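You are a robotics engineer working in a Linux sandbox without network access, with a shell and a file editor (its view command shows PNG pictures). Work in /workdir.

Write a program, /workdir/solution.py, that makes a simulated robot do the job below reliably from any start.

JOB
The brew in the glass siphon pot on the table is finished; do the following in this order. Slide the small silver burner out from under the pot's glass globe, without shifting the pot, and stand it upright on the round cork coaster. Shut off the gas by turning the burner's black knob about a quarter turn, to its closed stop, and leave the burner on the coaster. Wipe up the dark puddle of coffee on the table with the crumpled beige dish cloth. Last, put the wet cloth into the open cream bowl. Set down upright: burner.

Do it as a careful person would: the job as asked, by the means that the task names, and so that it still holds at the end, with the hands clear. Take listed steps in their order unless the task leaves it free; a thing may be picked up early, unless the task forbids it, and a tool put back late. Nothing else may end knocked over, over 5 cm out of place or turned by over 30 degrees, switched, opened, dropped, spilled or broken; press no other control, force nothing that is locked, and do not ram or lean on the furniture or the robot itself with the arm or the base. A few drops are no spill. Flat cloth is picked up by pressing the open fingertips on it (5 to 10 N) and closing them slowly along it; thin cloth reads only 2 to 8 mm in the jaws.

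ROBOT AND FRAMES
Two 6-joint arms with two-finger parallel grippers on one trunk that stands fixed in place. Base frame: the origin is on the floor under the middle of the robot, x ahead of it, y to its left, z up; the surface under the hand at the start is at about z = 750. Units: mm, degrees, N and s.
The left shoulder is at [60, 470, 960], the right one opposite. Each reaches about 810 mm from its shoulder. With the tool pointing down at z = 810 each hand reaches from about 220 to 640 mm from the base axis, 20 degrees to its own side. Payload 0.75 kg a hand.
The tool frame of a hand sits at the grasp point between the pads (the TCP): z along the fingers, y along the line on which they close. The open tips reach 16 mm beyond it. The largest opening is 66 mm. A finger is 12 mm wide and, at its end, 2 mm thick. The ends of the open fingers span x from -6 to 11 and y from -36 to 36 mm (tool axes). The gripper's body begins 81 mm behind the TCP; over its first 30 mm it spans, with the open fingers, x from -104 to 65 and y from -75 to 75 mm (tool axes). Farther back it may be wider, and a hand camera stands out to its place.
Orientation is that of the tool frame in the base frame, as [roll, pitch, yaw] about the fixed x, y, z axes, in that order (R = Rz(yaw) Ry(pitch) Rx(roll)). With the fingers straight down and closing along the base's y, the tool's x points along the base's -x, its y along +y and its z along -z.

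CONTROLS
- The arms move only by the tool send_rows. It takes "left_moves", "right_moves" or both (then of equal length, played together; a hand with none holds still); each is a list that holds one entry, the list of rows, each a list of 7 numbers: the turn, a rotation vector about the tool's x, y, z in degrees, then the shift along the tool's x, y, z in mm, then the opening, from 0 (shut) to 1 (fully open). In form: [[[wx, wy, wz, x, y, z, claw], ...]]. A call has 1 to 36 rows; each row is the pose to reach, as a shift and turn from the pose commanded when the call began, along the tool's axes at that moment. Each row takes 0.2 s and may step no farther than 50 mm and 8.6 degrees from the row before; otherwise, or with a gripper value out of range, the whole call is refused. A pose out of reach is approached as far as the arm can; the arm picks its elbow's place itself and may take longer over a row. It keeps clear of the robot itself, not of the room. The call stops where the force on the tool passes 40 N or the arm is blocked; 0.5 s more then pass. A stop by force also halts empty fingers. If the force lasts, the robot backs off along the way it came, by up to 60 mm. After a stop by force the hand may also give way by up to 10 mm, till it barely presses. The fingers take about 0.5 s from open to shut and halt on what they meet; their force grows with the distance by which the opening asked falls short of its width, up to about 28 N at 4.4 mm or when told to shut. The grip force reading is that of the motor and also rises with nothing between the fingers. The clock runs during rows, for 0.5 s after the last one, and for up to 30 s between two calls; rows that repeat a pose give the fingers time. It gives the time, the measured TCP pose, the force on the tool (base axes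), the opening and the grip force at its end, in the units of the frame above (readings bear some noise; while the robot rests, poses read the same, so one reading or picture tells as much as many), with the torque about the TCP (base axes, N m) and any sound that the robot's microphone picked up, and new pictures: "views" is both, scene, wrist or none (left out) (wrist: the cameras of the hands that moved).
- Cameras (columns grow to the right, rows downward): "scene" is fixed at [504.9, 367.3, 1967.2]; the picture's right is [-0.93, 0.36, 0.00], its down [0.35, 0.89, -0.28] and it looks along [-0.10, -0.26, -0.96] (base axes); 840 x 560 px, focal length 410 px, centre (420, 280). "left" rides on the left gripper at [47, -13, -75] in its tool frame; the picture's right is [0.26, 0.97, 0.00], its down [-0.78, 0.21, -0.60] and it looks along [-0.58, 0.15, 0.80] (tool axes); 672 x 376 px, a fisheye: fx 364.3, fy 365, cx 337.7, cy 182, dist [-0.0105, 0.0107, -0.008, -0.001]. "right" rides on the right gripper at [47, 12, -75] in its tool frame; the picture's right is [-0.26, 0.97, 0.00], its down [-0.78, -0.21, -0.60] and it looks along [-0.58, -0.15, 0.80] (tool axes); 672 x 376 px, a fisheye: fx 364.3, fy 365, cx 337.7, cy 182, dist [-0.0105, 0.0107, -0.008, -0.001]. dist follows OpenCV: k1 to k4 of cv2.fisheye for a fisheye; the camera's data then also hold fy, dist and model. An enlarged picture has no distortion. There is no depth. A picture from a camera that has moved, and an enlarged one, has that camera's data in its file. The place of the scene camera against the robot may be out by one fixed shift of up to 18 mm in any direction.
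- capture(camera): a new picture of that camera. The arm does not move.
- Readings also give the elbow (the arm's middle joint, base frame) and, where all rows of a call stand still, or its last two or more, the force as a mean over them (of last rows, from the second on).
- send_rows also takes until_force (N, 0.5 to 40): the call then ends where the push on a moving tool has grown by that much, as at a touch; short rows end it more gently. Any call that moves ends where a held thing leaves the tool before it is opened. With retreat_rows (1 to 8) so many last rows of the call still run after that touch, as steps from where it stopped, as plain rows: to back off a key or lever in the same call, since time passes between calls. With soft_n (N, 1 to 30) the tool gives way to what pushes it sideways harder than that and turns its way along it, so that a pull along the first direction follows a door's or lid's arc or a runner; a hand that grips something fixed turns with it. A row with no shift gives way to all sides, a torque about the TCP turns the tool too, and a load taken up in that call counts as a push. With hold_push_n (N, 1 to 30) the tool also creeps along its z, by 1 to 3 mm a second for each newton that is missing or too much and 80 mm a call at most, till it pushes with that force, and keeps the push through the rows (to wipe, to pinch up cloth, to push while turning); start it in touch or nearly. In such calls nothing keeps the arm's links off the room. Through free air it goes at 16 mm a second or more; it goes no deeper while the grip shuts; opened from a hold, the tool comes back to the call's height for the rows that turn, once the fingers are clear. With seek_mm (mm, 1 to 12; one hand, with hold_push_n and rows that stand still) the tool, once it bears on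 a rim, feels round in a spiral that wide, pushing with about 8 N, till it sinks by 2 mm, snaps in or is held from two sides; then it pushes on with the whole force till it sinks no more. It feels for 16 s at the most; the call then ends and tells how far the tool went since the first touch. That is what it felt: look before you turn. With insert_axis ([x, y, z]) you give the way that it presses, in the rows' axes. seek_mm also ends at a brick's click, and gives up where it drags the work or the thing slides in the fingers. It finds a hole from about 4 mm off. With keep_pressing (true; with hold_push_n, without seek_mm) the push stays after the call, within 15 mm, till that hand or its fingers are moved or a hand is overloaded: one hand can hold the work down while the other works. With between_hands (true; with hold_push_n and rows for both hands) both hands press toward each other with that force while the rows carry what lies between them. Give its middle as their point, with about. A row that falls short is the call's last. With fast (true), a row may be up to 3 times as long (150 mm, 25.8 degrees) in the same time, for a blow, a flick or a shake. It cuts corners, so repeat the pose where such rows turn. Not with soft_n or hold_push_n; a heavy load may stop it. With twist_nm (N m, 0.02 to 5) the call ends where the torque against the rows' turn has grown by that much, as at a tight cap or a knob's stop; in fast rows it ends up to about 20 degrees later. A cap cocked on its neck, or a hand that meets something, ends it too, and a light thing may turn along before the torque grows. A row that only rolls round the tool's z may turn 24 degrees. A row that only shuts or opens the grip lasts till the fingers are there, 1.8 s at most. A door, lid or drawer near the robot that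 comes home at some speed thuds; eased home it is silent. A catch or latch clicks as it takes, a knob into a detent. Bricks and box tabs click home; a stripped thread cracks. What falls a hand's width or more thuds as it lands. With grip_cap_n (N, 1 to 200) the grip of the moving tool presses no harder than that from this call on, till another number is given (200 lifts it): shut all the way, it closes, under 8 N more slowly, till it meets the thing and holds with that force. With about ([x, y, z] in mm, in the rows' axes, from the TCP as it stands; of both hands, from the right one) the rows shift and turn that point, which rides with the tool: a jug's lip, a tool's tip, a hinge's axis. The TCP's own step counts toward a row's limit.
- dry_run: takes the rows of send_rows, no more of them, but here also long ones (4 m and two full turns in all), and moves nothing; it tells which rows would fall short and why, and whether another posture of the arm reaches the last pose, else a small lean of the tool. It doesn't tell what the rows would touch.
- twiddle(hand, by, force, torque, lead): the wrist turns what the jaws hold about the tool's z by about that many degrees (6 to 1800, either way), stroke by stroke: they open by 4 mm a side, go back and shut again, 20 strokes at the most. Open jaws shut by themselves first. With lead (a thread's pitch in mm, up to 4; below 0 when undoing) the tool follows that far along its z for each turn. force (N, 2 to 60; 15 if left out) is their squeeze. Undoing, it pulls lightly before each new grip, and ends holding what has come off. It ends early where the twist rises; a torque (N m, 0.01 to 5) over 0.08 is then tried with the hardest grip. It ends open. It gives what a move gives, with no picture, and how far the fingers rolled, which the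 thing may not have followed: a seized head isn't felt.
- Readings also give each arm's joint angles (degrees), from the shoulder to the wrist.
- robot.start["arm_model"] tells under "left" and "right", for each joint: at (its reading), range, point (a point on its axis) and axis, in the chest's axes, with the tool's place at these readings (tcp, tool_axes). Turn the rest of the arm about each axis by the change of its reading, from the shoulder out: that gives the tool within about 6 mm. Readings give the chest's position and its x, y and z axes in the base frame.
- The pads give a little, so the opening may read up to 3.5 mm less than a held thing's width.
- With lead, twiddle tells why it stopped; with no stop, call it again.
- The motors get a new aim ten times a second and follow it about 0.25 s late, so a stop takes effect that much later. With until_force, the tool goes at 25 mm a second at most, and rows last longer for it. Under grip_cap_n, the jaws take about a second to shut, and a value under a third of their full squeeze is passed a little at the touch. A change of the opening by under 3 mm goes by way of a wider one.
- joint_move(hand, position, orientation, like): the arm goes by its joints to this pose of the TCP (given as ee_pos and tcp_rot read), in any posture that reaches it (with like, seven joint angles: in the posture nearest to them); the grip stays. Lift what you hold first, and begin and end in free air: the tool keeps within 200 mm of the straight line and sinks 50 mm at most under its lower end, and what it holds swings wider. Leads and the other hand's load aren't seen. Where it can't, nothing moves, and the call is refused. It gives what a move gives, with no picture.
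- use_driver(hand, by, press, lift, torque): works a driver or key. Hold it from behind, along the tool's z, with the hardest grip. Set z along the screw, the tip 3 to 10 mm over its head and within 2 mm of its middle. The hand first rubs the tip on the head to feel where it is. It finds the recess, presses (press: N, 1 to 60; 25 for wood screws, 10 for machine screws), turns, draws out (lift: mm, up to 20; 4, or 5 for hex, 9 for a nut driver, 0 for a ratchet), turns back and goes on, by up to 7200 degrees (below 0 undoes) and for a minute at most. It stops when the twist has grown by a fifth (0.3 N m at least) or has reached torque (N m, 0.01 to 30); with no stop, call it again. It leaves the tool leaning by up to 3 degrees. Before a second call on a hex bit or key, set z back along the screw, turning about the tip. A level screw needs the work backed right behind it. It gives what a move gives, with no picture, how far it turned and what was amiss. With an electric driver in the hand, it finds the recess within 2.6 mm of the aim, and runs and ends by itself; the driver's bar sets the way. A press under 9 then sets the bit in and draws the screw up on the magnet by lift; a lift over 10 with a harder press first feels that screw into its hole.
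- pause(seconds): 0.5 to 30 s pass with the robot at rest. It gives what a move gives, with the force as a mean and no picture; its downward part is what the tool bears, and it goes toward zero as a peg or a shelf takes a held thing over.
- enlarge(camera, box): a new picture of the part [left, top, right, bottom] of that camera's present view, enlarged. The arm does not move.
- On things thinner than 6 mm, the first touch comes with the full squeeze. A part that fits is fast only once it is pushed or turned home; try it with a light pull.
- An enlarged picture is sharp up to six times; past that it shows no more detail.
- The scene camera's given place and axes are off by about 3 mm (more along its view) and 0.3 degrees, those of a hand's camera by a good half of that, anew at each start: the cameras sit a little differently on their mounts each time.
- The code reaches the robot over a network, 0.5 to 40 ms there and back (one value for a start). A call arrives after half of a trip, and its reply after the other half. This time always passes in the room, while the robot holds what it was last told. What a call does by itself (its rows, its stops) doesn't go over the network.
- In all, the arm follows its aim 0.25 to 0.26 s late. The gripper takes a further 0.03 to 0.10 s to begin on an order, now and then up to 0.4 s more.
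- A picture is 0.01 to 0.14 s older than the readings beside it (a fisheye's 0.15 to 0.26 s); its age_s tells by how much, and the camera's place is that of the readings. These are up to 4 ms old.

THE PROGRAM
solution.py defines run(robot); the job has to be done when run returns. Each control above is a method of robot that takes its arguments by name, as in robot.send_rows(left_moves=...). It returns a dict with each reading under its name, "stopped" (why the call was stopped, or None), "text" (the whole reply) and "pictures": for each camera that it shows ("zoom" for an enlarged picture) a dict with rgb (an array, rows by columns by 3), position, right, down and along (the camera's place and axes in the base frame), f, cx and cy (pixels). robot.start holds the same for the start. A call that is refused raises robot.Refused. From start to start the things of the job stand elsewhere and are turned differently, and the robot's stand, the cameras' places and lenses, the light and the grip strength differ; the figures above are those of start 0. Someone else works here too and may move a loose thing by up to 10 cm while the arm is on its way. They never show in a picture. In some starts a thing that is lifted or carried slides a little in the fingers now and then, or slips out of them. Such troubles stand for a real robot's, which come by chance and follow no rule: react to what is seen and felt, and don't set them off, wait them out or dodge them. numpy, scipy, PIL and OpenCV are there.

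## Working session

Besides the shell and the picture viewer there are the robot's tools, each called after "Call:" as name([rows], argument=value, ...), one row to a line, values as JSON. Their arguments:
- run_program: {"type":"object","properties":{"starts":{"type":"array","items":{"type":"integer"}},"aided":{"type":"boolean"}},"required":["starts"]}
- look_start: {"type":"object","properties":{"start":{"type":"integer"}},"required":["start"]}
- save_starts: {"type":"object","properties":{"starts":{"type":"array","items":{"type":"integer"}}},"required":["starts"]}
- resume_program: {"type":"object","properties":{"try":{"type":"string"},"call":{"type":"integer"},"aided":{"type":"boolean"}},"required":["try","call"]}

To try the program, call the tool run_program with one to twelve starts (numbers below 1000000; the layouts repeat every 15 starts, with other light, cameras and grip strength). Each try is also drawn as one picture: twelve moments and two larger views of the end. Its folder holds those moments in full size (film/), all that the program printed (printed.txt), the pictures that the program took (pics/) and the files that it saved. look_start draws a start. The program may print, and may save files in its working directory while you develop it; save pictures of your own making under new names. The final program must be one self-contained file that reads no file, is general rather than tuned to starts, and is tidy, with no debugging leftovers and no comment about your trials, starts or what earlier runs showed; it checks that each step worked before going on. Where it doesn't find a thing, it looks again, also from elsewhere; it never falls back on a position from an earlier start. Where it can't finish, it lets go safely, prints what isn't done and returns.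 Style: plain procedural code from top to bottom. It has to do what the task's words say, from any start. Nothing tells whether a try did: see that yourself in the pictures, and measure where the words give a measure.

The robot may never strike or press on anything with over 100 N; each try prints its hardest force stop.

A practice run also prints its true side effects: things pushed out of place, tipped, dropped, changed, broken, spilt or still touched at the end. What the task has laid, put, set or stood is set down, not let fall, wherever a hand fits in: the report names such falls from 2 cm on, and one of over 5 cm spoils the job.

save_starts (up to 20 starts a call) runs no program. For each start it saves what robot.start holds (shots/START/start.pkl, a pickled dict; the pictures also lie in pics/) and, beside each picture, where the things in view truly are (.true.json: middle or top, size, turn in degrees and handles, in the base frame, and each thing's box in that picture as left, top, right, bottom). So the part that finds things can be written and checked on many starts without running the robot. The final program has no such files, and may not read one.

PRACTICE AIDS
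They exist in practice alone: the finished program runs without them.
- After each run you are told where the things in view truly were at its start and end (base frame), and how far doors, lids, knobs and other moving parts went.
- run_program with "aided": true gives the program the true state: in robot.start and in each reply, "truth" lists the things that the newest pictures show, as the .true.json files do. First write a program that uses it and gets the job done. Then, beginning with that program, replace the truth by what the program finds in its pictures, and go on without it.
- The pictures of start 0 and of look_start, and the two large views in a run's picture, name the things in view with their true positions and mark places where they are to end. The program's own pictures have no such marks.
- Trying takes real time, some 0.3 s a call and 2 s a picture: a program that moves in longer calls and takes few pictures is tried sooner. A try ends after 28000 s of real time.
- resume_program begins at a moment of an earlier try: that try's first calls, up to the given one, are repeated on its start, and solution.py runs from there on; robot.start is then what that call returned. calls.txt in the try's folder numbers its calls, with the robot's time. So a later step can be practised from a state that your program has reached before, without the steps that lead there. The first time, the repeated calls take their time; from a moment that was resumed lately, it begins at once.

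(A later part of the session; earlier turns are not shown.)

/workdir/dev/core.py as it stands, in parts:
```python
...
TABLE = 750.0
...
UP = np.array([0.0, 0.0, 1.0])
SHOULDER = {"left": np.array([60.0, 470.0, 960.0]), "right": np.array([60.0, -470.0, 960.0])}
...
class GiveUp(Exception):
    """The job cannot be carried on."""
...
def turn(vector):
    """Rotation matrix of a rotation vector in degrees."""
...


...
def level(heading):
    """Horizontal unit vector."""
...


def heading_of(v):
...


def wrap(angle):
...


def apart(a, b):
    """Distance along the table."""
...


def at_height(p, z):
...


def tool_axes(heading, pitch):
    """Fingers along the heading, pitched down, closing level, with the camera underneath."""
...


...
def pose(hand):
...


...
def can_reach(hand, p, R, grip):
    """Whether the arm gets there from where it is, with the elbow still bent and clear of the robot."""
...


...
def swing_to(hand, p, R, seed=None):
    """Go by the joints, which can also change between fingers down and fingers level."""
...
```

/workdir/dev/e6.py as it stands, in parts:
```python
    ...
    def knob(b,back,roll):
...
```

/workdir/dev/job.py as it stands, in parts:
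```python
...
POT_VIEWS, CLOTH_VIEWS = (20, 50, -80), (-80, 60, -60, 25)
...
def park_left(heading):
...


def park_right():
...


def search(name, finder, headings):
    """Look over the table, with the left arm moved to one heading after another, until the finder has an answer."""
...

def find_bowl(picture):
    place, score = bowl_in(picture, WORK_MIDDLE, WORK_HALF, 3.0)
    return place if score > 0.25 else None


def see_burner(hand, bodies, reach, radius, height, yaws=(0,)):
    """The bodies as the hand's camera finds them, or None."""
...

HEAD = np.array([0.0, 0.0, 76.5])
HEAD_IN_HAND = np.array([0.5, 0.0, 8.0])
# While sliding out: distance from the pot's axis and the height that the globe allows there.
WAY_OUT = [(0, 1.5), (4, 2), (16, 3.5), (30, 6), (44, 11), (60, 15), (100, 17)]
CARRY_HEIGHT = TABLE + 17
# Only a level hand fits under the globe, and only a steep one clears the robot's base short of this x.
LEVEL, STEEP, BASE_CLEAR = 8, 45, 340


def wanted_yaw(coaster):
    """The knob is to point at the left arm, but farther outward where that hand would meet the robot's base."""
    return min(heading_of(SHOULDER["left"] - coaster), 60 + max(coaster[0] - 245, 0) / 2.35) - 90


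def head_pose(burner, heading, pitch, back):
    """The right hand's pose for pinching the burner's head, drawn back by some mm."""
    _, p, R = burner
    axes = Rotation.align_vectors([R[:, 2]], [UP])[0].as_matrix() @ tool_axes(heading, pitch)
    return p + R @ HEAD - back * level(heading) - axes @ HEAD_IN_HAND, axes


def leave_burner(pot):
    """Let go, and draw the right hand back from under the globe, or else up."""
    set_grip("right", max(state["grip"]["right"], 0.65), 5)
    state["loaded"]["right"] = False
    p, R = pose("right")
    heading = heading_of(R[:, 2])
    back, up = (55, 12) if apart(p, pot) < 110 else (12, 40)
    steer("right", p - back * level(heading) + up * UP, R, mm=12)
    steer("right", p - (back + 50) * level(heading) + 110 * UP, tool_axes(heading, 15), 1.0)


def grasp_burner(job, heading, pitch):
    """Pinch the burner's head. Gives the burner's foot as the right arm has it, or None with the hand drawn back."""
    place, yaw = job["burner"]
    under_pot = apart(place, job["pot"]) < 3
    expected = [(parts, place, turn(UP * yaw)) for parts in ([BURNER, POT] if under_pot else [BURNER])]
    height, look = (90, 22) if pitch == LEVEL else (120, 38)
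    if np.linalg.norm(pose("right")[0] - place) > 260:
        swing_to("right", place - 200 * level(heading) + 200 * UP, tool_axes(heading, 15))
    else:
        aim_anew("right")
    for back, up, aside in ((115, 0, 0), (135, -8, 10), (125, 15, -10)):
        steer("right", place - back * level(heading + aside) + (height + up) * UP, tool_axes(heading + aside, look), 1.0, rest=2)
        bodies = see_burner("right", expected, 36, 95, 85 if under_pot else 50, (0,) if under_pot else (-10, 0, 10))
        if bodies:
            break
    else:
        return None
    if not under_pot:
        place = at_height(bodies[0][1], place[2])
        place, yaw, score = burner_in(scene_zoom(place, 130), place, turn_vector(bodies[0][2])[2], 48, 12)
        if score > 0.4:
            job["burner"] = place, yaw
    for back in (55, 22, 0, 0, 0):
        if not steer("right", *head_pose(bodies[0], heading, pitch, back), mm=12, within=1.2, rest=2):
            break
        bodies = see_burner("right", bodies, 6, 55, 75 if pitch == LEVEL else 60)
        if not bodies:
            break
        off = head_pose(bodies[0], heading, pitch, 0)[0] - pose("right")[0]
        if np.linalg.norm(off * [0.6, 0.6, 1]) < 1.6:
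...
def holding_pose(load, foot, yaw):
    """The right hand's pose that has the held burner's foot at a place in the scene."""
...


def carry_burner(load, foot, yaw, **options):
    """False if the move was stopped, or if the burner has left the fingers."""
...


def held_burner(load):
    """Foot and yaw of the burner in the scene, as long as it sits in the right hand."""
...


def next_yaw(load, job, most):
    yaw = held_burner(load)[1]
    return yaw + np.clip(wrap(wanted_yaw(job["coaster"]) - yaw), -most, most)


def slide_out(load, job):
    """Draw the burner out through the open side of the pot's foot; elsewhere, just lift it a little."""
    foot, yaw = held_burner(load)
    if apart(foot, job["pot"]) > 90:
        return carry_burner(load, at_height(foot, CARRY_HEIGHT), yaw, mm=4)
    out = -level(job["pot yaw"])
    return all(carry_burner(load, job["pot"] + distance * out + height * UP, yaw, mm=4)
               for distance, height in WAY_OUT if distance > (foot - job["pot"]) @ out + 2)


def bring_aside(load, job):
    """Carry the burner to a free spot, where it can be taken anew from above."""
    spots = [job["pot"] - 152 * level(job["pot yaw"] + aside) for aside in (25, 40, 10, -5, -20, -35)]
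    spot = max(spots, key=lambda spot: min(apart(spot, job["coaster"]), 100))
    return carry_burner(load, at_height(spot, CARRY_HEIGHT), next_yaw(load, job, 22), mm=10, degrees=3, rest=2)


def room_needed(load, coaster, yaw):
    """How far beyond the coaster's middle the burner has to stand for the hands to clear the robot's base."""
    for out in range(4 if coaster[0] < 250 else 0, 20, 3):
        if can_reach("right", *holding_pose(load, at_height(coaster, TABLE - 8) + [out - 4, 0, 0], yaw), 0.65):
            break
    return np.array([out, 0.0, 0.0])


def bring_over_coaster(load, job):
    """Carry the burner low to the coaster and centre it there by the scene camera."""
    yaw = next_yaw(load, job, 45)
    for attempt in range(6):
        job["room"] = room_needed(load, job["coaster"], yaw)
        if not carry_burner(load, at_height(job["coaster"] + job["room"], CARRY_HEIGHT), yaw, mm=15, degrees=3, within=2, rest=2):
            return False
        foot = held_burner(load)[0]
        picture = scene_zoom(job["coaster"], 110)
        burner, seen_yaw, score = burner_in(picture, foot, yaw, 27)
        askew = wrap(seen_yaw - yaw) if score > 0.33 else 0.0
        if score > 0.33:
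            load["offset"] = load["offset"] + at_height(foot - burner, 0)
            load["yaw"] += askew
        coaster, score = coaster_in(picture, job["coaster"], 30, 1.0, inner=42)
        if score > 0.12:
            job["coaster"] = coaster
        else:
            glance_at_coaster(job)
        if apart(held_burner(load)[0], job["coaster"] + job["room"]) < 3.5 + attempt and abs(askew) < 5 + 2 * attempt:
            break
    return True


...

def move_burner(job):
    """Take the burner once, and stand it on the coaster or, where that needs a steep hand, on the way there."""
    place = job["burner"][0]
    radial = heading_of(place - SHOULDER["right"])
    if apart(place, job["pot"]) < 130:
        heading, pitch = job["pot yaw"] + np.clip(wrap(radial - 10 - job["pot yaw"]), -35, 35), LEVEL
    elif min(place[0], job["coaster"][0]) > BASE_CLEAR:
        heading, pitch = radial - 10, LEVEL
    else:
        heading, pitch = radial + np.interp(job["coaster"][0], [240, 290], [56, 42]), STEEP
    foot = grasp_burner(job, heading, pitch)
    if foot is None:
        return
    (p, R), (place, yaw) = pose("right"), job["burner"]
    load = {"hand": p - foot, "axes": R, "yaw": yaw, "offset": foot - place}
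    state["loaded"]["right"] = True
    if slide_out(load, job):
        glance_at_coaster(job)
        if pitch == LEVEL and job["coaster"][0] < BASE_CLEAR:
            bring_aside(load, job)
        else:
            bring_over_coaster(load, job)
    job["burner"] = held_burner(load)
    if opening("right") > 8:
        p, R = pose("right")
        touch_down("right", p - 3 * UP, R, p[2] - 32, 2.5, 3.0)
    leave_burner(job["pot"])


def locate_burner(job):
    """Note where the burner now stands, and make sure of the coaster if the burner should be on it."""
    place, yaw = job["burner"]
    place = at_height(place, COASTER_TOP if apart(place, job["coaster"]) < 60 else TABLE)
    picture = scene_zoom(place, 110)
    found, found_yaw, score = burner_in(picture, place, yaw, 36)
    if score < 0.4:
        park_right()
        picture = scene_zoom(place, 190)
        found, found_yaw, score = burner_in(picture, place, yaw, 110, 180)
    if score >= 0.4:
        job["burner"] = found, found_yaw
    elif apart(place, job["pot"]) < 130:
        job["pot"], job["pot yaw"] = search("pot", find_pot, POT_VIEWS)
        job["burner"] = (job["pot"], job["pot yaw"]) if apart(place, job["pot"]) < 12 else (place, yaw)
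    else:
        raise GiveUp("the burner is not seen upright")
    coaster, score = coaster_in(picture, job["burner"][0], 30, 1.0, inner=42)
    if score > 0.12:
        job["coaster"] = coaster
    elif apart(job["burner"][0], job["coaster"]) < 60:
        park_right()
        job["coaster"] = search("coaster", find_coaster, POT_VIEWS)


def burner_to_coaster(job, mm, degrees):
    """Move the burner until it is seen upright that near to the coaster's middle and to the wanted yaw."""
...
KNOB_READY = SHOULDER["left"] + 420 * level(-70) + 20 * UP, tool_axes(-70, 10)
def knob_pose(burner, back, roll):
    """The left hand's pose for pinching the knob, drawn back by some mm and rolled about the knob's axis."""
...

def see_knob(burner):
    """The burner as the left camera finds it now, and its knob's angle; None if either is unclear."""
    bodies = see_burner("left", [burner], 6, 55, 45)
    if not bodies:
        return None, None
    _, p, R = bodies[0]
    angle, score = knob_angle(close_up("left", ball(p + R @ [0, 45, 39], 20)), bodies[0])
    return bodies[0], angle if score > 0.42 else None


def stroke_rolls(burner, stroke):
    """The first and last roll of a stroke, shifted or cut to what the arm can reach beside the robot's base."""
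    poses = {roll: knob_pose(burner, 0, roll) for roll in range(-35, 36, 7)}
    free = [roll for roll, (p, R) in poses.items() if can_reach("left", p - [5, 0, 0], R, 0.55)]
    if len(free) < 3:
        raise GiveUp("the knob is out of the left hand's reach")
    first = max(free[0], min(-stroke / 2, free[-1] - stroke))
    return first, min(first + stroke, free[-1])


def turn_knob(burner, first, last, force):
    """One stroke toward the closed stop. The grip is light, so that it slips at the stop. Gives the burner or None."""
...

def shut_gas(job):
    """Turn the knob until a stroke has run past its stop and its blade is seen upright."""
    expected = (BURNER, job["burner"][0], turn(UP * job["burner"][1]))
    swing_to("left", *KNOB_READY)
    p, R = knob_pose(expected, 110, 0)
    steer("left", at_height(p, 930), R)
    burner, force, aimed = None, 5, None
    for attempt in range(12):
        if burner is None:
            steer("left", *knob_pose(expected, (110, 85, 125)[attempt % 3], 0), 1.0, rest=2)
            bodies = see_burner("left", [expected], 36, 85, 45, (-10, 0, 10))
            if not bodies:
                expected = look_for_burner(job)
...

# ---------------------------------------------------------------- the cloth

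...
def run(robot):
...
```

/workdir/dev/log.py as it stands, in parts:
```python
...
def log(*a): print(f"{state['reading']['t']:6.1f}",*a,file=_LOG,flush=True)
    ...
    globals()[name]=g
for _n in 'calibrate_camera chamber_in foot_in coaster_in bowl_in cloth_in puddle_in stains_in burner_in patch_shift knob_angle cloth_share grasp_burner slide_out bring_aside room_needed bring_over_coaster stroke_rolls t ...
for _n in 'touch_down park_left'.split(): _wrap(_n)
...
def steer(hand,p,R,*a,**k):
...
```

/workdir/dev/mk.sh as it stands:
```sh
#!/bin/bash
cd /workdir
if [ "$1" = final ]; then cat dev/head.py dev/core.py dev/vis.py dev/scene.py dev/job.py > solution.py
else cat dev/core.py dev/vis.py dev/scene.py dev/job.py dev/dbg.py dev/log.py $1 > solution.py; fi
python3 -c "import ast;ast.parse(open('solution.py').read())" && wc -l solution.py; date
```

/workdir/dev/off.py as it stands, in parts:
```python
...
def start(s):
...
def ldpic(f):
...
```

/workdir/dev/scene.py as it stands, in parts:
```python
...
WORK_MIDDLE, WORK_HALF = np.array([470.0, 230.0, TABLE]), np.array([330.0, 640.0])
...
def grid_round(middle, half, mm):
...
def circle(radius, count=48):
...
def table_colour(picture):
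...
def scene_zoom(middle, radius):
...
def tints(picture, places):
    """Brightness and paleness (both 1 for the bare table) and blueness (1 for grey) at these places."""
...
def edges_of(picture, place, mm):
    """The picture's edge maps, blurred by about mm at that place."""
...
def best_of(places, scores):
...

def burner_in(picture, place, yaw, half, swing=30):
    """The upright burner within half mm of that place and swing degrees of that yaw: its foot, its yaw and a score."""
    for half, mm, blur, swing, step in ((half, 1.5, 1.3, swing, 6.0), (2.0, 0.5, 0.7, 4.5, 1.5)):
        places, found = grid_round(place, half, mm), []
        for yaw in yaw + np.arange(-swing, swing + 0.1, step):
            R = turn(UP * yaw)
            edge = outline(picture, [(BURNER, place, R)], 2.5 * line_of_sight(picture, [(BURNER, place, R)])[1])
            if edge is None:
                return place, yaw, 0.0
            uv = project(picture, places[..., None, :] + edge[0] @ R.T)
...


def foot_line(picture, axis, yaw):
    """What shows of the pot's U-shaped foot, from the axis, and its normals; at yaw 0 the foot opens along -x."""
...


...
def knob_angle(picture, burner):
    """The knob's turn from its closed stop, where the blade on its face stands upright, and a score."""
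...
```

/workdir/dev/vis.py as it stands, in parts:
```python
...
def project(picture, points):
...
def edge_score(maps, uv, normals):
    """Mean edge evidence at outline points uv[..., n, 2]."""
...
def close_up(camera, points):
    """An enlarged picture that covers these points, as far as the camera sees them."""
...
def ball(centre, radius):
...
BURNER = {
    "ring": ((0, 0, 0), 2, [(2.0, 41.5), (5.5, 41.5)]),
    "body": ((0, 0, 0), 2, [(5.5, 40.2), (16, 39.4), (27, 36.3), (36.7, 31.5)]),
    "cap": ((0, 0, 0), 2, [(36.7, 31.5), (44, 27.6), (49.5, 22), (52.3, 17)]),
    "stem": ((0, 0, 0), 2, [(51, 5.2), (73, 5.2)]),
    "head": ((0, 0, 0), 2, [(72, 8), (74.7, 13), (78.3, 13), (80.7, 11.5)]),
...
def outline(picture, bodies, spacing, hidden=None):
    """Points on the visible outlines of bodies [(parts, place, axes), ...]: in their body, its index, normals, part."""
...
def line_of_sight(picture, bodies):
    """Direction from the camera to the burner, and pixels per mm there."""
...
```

View /workdir/pics/a.png

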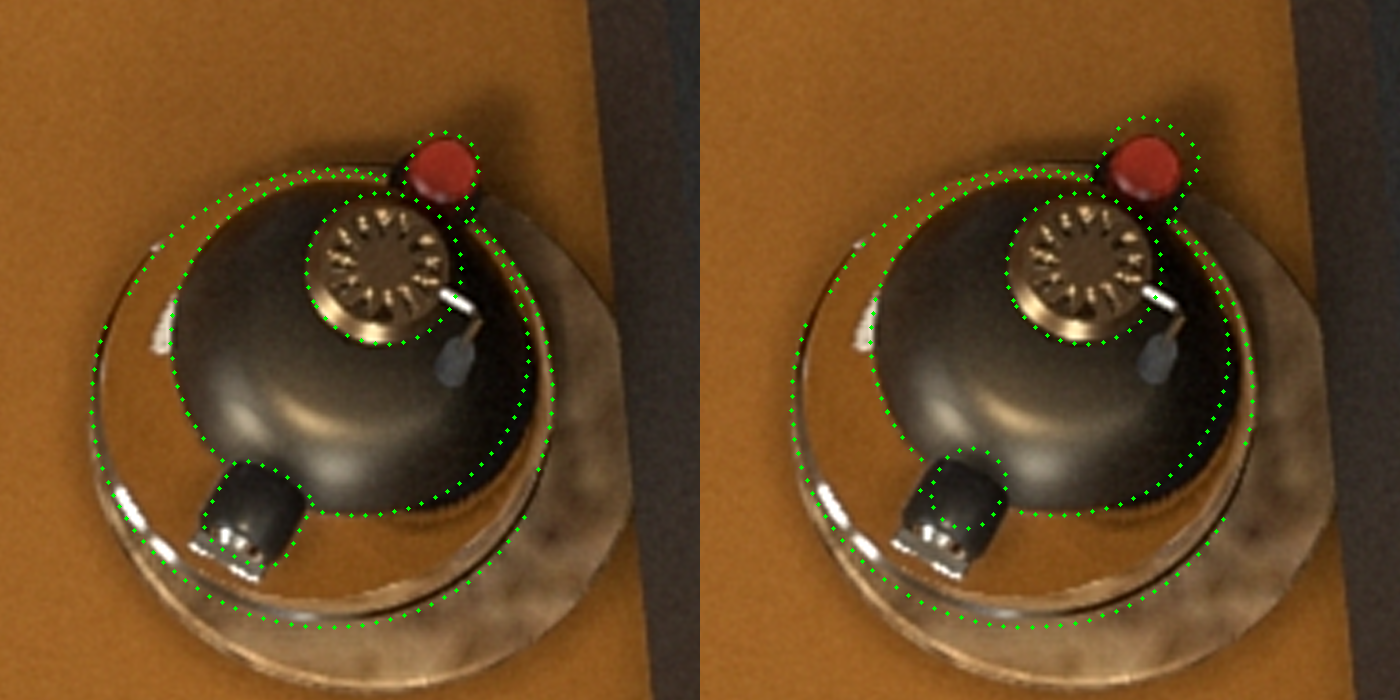

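```bash
cd /workdir; python3 - <<'E'
s=open('dev/scene.py').read()
a=s.index('def burner_in'); b=s.index('def foot_line')
s=s[:a]+'''def burner_marks(picture, places, R):
    """How well the red igniter and the black knob on the bright body show, for a burner at each of the places."""
    marks = np.r_[circle(2.5, 4) + [0, -33.3, 50], circle(4, 4) + [0, 36, 43], [(x, y, 28) for x in (-14, 14) for y in (33, 37)]]
    bright, pale, _ = tints(picture, places[..., None, :] + marks @ R.T)
    red = np.clip((0.85 - pale) / 0.25, 0, 1) * (bright > 0.3)
    black = np.clip((0.7 - bright) / 0.3, 0, 1)
    return 0.15 * red[..., :4].mean(axis=-1) + 0.15 * (black[..., 4:8].mean(axis=-1) - black[..., 8:].mean(axis=-1))


def burner_in(picture, place, yaw, half, swing=30):
    """The upright burner within half mm of that place and swing degrees of that yaw: its foot, its yaw and a score."""
    for half, mm, blur, swing, step in ((half, 1.5 + half // 60, 1.3, swing, 6.0 + swing // 45), (3.0, 0.5, 0.7, 7.5, 1.5)):
        places, found = grid_round(place, half, mm), []
        for yaw in yaw + np.arange(-swing, swing + 0.1, step):
            R = turn(UP * yaw)
            edge = outline(picture, [(BURNER, place, R)], 2.5 * line_of_sight(picture, [(BURNER, place, R)])[1])
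            if edge is None:
                return place, yaw, 0.0
            uv = project(picture, places[..., None, :] + edge[0] @ R.T)
            scores = edge_score(edges_of(picture, place, blur), uv, edge[2]) + burner_marks(picture, places, R)
            found.append((*best_of(places, scores), yaw))
        place, score, yaw = max(found, key=lambda f: f[1])
    return place, wrap(yaw), score


'''+s[b:]
open('dev/scene.py','w').write(s)
E
cat > dev/c14.py <<'E'
exec(open('/workdir/dev/off.py').read())
import re,time
from multiprocessing import Pool
def one(run):
    out=[]
    L=open(run+'/log.txt').read().splitlines()
    fs=[f for f in sorted(glob.glob(run+'/pics/*.png')) if not f.split('/')[-1].startswith('000')]
    n=0; tab=None
    for l in L:
        m=re.search(r'pic (\d+) (\w+) (\w+)',l)
        if m:
            n=int(m.group(1))
            if m.group(2)=='capture' and m.group(3)=='scene': tab=table_colour(ldpic(fs[n-1]))
        m=re.search(r'burner_in +-> \(\[(.*?)\] (\S+) (\S+)\)',l)
        if m:
            pl=np.array(m.group(1).split(),float); y=float(m.group(2)); p=ldpic(fs[n-1]); p['table']=tab
            t0=time.time(); a=burner_in(p,pl+[3,-2,0],y,24,180); t1=time.time()
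            f=max(burner_in(p,pl+d,y,20,60)[2] for d in ([60,0,0],[-60,0,0],[0,60,0],[0,-60,0]))
            out.append('%s %s z%.0f old %4.0f %s | new %4.0f %.2f d%.1f false %.2f'%(run[5:],fs[n-1][-12:-9],pl[2],y,m.group(3),a[1],a[2],apart(a[0],pl),f))
    return out
with Pool(6) as P:
    for o in P.map(one,sorted(glob.glob('runs/014*')+glob.glob('runs/019*')+glob.glob('runs/02*'))): print('\n'.join(o))
E
nproc; time python3 dev/c14.py
```

```text
2
014_start1 038 z769 old   32 0.48 | new   35 0.65 d1.5 false 0.27
014_start1 041 z767 old   32 0.47 | new   34 0.64 d0.0 false 0.29
014_start1 054 z756 old   32 0.62 | new   32 0.92 d0.0 false 0.21
014_start1 110 z756 old   31 0.60 | new   31 0.90 d0.0 false 0.22
014_start2 040 z767 old   34 0.50 | new   35 0.63 d0.5 false 0.28
014_start2 043 z766 old   34 0.51 | new   35 0.63 d0.5 false 0.29
014_start2 054 z756 old   37 0.61 | new   37 0.89 d0.0 false 0.21
014_start2 100 z756 old   37 0.61 | new   37 0.91 d0.0 false 0.22
014_start3 043 z768 old   28 0.43 | new   28 0.62 d0.7 false 0.20
014_start3 046 z766 old   21 0.46 | new   28 0.63 d0.5 false 0.20
014_start3 056 z756 old   21 0.65 | new   22 0.94 d0.0 false 0.18
019_start11 058 z750 old  -19 0.60 | new  -17 0.86 d0.0 false 0.23
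019_start11 080 z768 old  -46 0.37 | new  -47 0.51 d0.0 false 0.26
019_start11 084 z766 old  -47 0.39 | new  -47 0.53 d0.5 false 0.25
019_start11 094 z756 old  -47 0.55 | new  -49 0.84 d0.0 false 0.24
019_start3 059 z750 old  -19 0.61 | new  -19 0.88 d0.7 false 0.23
019_start3 069 z750 old  -39 0.23 | new  -20 0.90 d11.2 false 0.22
019_start3 072 z750 old  -21 0.61 | new  -19 0.89 d0.5 false 0.21
019_start3 095 z768 old  -16 0.51 | new  -16 0.73 d0.5 false 0.26
019_start3 099 z768 old  -16 0.50 | new  -16 0.73 d0.0 false 0.27
019_start3 111 z756 old  -18 0.64 | new  -16 0.93 d0.5 false 0.21
019_start3 161 z756 old  -19 0.65 | new  -18 0.93 d0.7 false 0.21
020_start11 059 z750 old  -22 0.60 | new  -23 0.87 d0.5 false 0.23
020_start11 108 z765 old  -30 0.36 | new  -28 0.67 d0.5 false 0.26
020_start11 116 z767 old  -30 0.42 | new  -28 0.69 d0.5 false 0.26
020_start11 125 z756 old  -28 0.52 | new  -28 0.80 d0.0 false 0.23
020_start11 135 z756 old  -29 0.51 | new  -29 0.80 d0.0 false 0.24
020_start11 144 z756 old  -29 0.52 | new  -29 0.80 d0.5 false 0.23
020_start11 153 z756 old  -29 0.52 | new  -29 0.80 d0.0 false 0.23
020_start11 162 z756 old  -29 0.52 | new  -29 0.80 d0.0 false 0.23
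020_start11 171 z756 old  -29 0.52 | new  -29 0.80 d0.5 false 0.21
020_start11 180 z756 old  -29 0.52 | new  -29 0.81 d0.0 false 0.23
020_start13 033 z766 old   25 0.50 | new   25 0.63 d0.0 false 0.22
020_start13 036 z768 old   24 0.49 | new   26 0.65 d0.0 false 0.23
020_start13 048 z756 old   25 0.63 | new   25 0.92 d0.0 false 0.20
020_start13 126 z756 old   27 0.62 | new   28 0.91 d0.5 false 0.20
020_start5 057 z750 old  -10 0.54 | new  -10 0.81 d0.0 false 0.21
020_start5 089 z767 old  -25 0.42 | new  -20 0.59 d0.0 false 0.26
020_start5 093 z768 old  -10 0.42 | new   -7 0.67 d1.0 false 0.23
020_start5 105 z756 old   -9 0.62 | new   -8 0.90 d0.0 false 0.23
020_start5 187 z756 old  -11 0.62 | new  -11 0.89 d0.5 false 0.20
020_start8 055 z750 old  -22 0.60 | new  -20 0.87 d0.0 false 0.20
020_start8 083 z768 old  -58 0.21 | new -152 0.41 d6.7 false 0.72
020_start8 094 z756 old  -63 0.25 | new -173 0.34 d9.1 false 0.81
020_start8 097 z756 old  -38 0.51 | new  -39 0.79 d0.0 false 0.29
020_start8 119 z767 old  -30 0.36 | new  -27 0.53 d1.6 false 0.26
020_start8 131 z756 old  -31 0.51 | new  -31 0.79 d0.5 false 0.21
020_start8 199 z756 old  -32 0.51 | new  -32 0.80 d0.5 false 0.21
021_start11 057 z750 old  -23 0.58 | new  -23 0.85 d0.0 false 0.21
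021_start11 062 z750 old  -21 0.58 | new  -21 0.85 d0.0 false 0.21
021_start11 087 z767 old  -34 0.40 | new  -32 0.59 d0.5 false 0.26
021_start11 090 z768 old  -28 0.41 | new  -27 0.62 d0.0 false 0.26
021_start11 101 z756 old  -30 0.56 | new  -28 0.84 d0.5 false 0.22
021_start11 167 z756 old  -31 0.55 | new  -31 0.84 d0.0 false 0.22
021_start12 057 z750 old  -23 0.53 | new  -23 0.80 d0.0 false 0.22
021_start12 062 z750 old  -23 0.56 | new  -26 0.83 d0.5 false 0.18
021_start12 096 z768 old  -33 0.38 | new  -36 0.70 d2.5 false 0.27
021_start12 108 z756 old  -35 0.59 | new  -36 0.88 d0.5 false 0.20
021_start12 186 z756 old  -33 0.56 | new  -36 0.84 d0.5 false 0.20
021_start26 059 z750 old  -22 0.58 | new  -22 0.85 d0.0 false 0.19
021_start26 064 z750 old  -22 0.59 | new  -24 0.85 d0.5 false 0.19
021_start26 086 z767 old  -44 0.31 | new  -29 0.62 d5.0 false 0.28
021_start26 097 z756 old   -9 0.38 | new  -32 0.81 d2.5 false 0.27
021_start26 100 z756 old  149 0.42 | new  -31 0.78 d1.0 false 0.26
021_start26 105 z756 old  149 0.43 | new  -33 0.79 d1.4 false 0.26
021_start26 129 z767 old  106 0.37 | new  -81 0.65 d1.6 false 0.23
021_start26 139 z766 old  102 0.36 | new  -83 0.69 d1.0 false 0.24
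021_start26 147 z766 old  105 0.41 | new  -79 0.69 d0.0 false 0.24
021_start26 157 z756 old  105 0.51 | new  -79 0.83 d0.0 false 0.23
021_start26 162 z756 old   97 0.50 | new  -78 0.84 d0.0 false 0.23
021_start26 182 z768 old   22 0.41 | new -125 0.69 d0.0 false 0.32
021_start26 185 z767 old   27 0.38 | new  -93 0.71 d0.0 false 0.26
021_start26 189 z767 old   42 0.34 | new  -70 0.71 d0.0 false 0.31
021_start26 192 z768 old   33 0.36 | new  -57 0.69 d0.0 false 0.30
021_start26 195 z765 old   51 0.34 | new  -38 0.67 d0.0 false 0.26
021_start4 045 z750 old  -16 0.13 | new   -3 0.72 d32.2 false 0.30
021_start4 048 z750 old   -2 0.50 | new   -2 0.72 d0.0 false 0.24
021_start4 053 z750 old   -2 0.50 | new   -2 0.70 d0.5 false 0.24
021_start4 063 z750 old  -29 0.09 | new  -31 0.25 d30.8 false 0.51
021_start4 066 z750 old   -0 0.36 | new   -0 0.53 d0.0 false 0.27
real	2m53.585s
user	5m5.212s
sys	0m5.999s
```

```bash
cd /workdir; grep -c burner_marks dev/scene.py; python3 - <<'E'
j=open('dev/job.py').read()
def rep(a,b,n=1):
    global j
    assert j.count(a)==n,(a,j.count(a))
    j=j.replace(a,b)
def between(a,b,new):
    global j
    i=j.index(a); k=j.index(b); assert i<k
    j=j[:i]+new+j[k:]
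between('HEAD = np.array','def wanted_yaw','''HEAD = np.array([0.0, 0.0, 76.5])
# While sliding out: distance from the pot's axis and the height that the globe allows there.
WAY_OUT = [(4, 2), (9, 2.5), (16, 3.5), (30, 6), (44, 11), (60, 15), (100, 17)]
CARRY_HEIGHT = TABLE + 17
# Only a level hand fits under the globe, and only a steep one clears the robot's base short of this x.
LEVEL, STEEP, BASE_CLEAR = 8, 45, 340
# Level fingers take the head at their upper edge, so that they stay clear of the globe.
HEAD_IN_HAND = {LEVEL: np.array([-2.0, 0.0, 9.0]), STEEP: np.array([0.5, 0.0, 8.0])}
BURNER_SEEN = 0.45


''')
rep("axes @ HEAD_IN_HAND, axes","axes @ HEAD_IN_HAND[pitch], axes")
rep('''    heading = heading_of(R[:, 2])
    back, up = (55, 12) if apart(p, pot) < 110 else (12, 40)''','''    heading, pitch = heading_of(R[:, 2]), np.degrees(np.arcsin(-R[2, 2]))
    back, up = (55, 12) if apart(p, pot) < 110 else (12, 40)''')
rep("110 * UP, tool_axes(heading, 15), 1.0)","110 * UP, tool_axes(heading, max(15, pitch - 15)), 1.0)")
rep("200 * UP, tool_axes(heading, 15))","200 * UP, tool_axes(heading, look - 7))")
rep('''        if score > 0.4:
            job["burner"] = place, yaw''','''        if score > BURNER_SEEN:
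            job["burner"] = place, yaw''')
between('def next_yaw','def bring_over_coaster','''def slide_out(load, job):
    """Draw the burner out through the open side of the pot's foot, lower if it drags; elsewhere, just lift it."""
    foot, yaw = held_burner(load)
    if apart(foot, job["pot"]) > 90:
        return carry_burner(load, at_height(foot, CARRY_HEIGHT), yaw, mm=4)
    out, lower = -level(job["pot yaw"]), 0
    for distance, height in WAY_OUT:
        if distance > (foot - job["pot"]) @ out + 2:
            place = job["pot"] + distance * out + max(height - lower, -1) * UP
            if not carry_burner(load, place, yaw, mm=4):
                return False
            if apart(held_burner(load)[0], place) > 4:
                lower += 2.5
    return True


def bring_aside(load, job):
    """Carry the burner to a free spot, turned so that a steep hand can take it anew beside its spark wire."""
    spots = [job["pot"] - 152 * level(job["pot yaw"] + aside) for aside in (25, 40, 10, -5, -20, -35)]
    spot = max(spots, key=lambda spot: min(apart(spot, job["coaster"]), 100))
    yaw = np.clip(-22, load["yaw"] - 22, load["yaw"] + 22)
    return carry_burner(load, at_height(spot, CARRY_HEIGHT), yaw, mm=10, degrees=3, rest=2)


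def room_needed(load, coaster, yaw):
    """How far beyond the coaster's middle the burner has to stand for the hands to clear the robot's base."""
    for out in range(4 if coaster[0] < 250 else 0, 20 if coaster[0] < BASE_CLEAR else 1, 3):
        if can_reach("right", *holding_pose(load, at_height(coaster, TABLE - 8) + [out - 4, 0, 0], yaw), 0.65):
            break
    return np.array([out, 0.0, 0.0])


''')
rep('''    yaw = next_yaw(load, job, 45)
''','''    yaw = load["yaw"] + np.clip(wrap(wanted_yaw(job["coaster"]) - load["yaw"]), -45, 45)
''')
rep('''        askew = wrap(seen_yaw - yaw) if score > 0.33 else 0.0
        if score > 0.33:''','''        askew = wrap(seen_yaw - yaw) if score > BURNER_SEEN else 0.0
        if score > BURNER_SEEN:''')
between('def move_burner','    foot = grasp_burner(job, heading, pitch)','''def pot_clearance(job, heading):
    """How far the open hand stays from the pot when it comes to the burner along this heading."""
    ahead, beside = (job["pot"] - job["burner"][0]) @ np.column_stack([level(heading), level(heading + 90)])
    return np.hypot(max(ahead - 20, 0), max(abs(beside) - np.interp(ahead, [-50, 20], [75, 36]), 0)) - 50


def way_to_pinch(job):
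    """The right hand's heading and pitch for taking the burner."""
    (place, yaw), coaster = job["burner"], job["coaster"]
    radial = heading_of(place - SHOULDER["right"])
    if apart(place, job["pot"]) < 90:
        return job["pot yaw"] + np.clip(wrap(radial - 10 - job["pot yaw"]), -35, 35), LEVEL
    best = heading_of(coaster - SHOULDER["right"]) + 45 - wrap(wanted_yaw(coaster) - yaw)
    steep = [(heading, STEEP) for heading in (np.clip(best, radial + 42, radial + 56), radial + 42, radial + 28)]
    flat = [(radial - back, LEVEL) for back in (10, 30, 50) if place[0] > BASE_CLEAR]
    ways = flat + steep if coaster[0] > BASE_CLEAR else steep + flat
    return max(ways, key=lambda way: min(pot_clearance(job, way[0]), 20))


def move_burner(job):
    """Take the burner once, and stand it on the coaster or, where that needs a steep hand, on the way there."""
    heading, pitch = way_to_pinch(job)
''')
rep('''    if score < 0.4:
        park_right()
        picture = scene_zoom(place, 190)
        found, found_yaw, score = burner_in(picture, place, yaw, 110, 180)
    if score >= 0.4:
        job["burner"] = found, found_yaw
    elif apart(place, job["pot"]) < 130:
        job["pot"], job["pot yaw"] = search("pot", find_pot, POT_VIEWS)
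        job["burner"] = (job["pot"], job["pot yaw"]) if apart(place, job["pot"]) < 12 else (place, yaw)
    else:
        raise GiveUp("the burner is not seen upright")
''','''    if score < 0.6:
        park_right()
        picture = scene_zoom(place, 200)
        found, found_yaw, score = burner_in(picture, place, yaw, 125, 180)
    if score > BURNER_SEEN and apart(found, job["pot"]) > 12:
        job["burner"] = found, found_yaw
    elif apart(place, job["pot"]) < 90:
        job["pot"], job["pot yaw"] = search("pot", find_pot, POT_VIEWS)
        job["burner"] = (job["pot"], job["pot yaw"]) if apart(place, job["pot"]) < 12 else (place, yaw)
    else:
        job["burner"] = search("upright burner", lambda picture: find_burner(picture, job), POT_VIEWS)
''')
rep('''def find_bowl(picture):''','''def find_burner(picture, job):
    """The burner anywhere on the table, also where the pot half hides it."""
    guesses = [burner_in(picture, WORK_MIDDLE - [50, 200, 0], 0, 300, 180)[0],
               job["pot"] + 100 * level(heading_of(job["pot"] - picture["position"]))]
    place, yaw, score = max((burner_in(scene_zoom(guess, 130), guess, 0, 50, 180) for guess in guesses), key=lambda f: f[2])
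    return (place, yaw) if score > 0.36 else None


def find_bowl(picture):''')
between('def see_knob','def stroke_rolls','''def reach_for_knob(job):
    """Bring the left hand before the knob. Gives the burner as that hand's camera finds it, or None."""
    expected = (BURNER, job["burner"][0], turn(UP * job["burner"][1]))
    swing_to("left", *KNOB_READY)
    p, R = knob_pose(expected, 110, 0)
    steer("left", at_height(p, 930), R)
    for back, roll in ((110, 0), (125, 10)):
        steer("left", *knob_pose(expected, back, roll), 1.0, rest=2)
        bodies = see_burner("left", [expected], 36, 85, 45, (-10, 0, 10))
        if bodies:
            return bodies[0]
    return None


def see_knob(burner):
    """The burner as the left camera finds it from close by, and its knob's angle; None if either stays unclear."""
    for back, roll in ((35, 0), (48, 12), (42, -12)):
        steer("left", *knob_pose(burner, back, roll), 0.8, mm=15, rest=2)
        bodies = see_burner("left", [burner], 6, 55, 45)
        if bodies:
            _, p, R = burner = bodies[0]
            angle, score = knob_angle(close_up("left", ball(p + R @ [0, 45, 39], 20)), burner)
            if score > 0.42:
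                return burner, angle
    return None, None


''')
between('def shut_gas','# ---------------------------------------------------------------- the cloth','''def close_knob(burner):
    """Turn the knob until a stroke has run past its stop and its blade is seen upright. False if that fails."""
    force, aimed = 5, None
    for _ in range(10):
        burner, angle = see_knob(burner)
        if burner is None:
            return False
        if aimed is not None and aimed < -8 and angle < 6:
            return True
        if aimed is not None and angle > max(aimed, 0) + 15:
            force = min(force + 3, 14)
        first, last = stroke_rolls(burner, min(max(angle, 0) + 18, 56))
        burner, aimed = turn_knob(burner, first, last, force), angle - (last - first)
        if burner is None:
            return False
    return False


def shut_gas(job):
    """Close the knob, and see to it that the burner stands on the coaster before each go and afterwards."""
    for _ in range(5):
        burner = reach_for_knob(job)
        shut = burner is not None and close_knob(burner)
        p, R = pose("left")
        heading = heading_of(R[:, 2])
        steer("left", at_height(p - (55 if p[2] < 835 else 0) * level(heading), 880), tool_axes(heading, 25))
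        steer("left", *KNOB_READY)
        park_left(-80)
        locate_burner(job)
        burner_to_coaster(job, 14, 180 if shut else 12)
        if shut:
            return
    raise GiveUp("the knob does not get to its stop")


''')
rep('''        shut_gas(job)
        park_left(-80)
        locate_burner(job)
        burner_to_coaster(job, 14, 180)
''','''        shut_gas(job)
''')
open('dev/job.py','w').write(j)
l=open('dev/log.py').read()
l=l.replace("stroke_rolls turn_knob","way_to_pinch find_burner reach_for_knob close_knob stroke_rolls turn_knob")
open('dev/log.py','w').write(l)
E
dev/mk.sh; grep -n "next_yaw\|look_for_burner" dev/job.py
cat > dev/c15.py <<'E'
exec(open('/workdir/dev/off.py').read())
import time
st,T=start(4)
for f in sorted(glob.glob('runs/021_start26/pics/*_scene.png'))[-2:]+sorted(glob.glob('runs/021_start12/pics/*_scene.png'))[-3:]:
    p=ldpic(f); p['table']=table_colour(p); t0=time.time()
    print(f,burner_in(p,WORK_MIDDLE-[50,200,0],0,300,180),'%.0fs'%(time.time()-t0))
p=ldpic('runs/021_start4/pics/066_zoom.png'); p['table']=table_colour(ldpic('runs/021_start4/pics/033_scene.png')); t0=time.time()
print(burner_in(p,np.array([480,-50,750.]),0,125,180),time.time()-t0)
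E
python3 dev/c15.py
```

```text
2
1530 solution.py
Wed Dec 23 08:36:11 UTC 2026
runs/021_start26/pics/120_scene.png (array([556. , -48.5, 750. ]), np.float64(98.5), 0.5038142204284668) 5s
runs/021_start26/pics/173_scene.png (array([556. , -48.5, 750. ]), np.float64(98.5), 0.4969685673713684) 5s
runs/021_start12/pics/187_scene.png (array([ 240. , -113.5,  750. ]), np.float64(-38.5), 0.6946564316749573) 5s
runs/021_start12/pics/189_scene.png (array([ 240. , -113.5,  750. ]), np.float64(-38.5), 0.6953076124191284) 5s
runs/021_start12/pics/268_scene.png (array([ 240. , -113.5,  750. ]), np.float64(-38.5), 0.6960415840148926) 5s
(array([564., -23., 750.]), np.float64(-1.5), 0.5062163472175598) 3.4934706687927246
```

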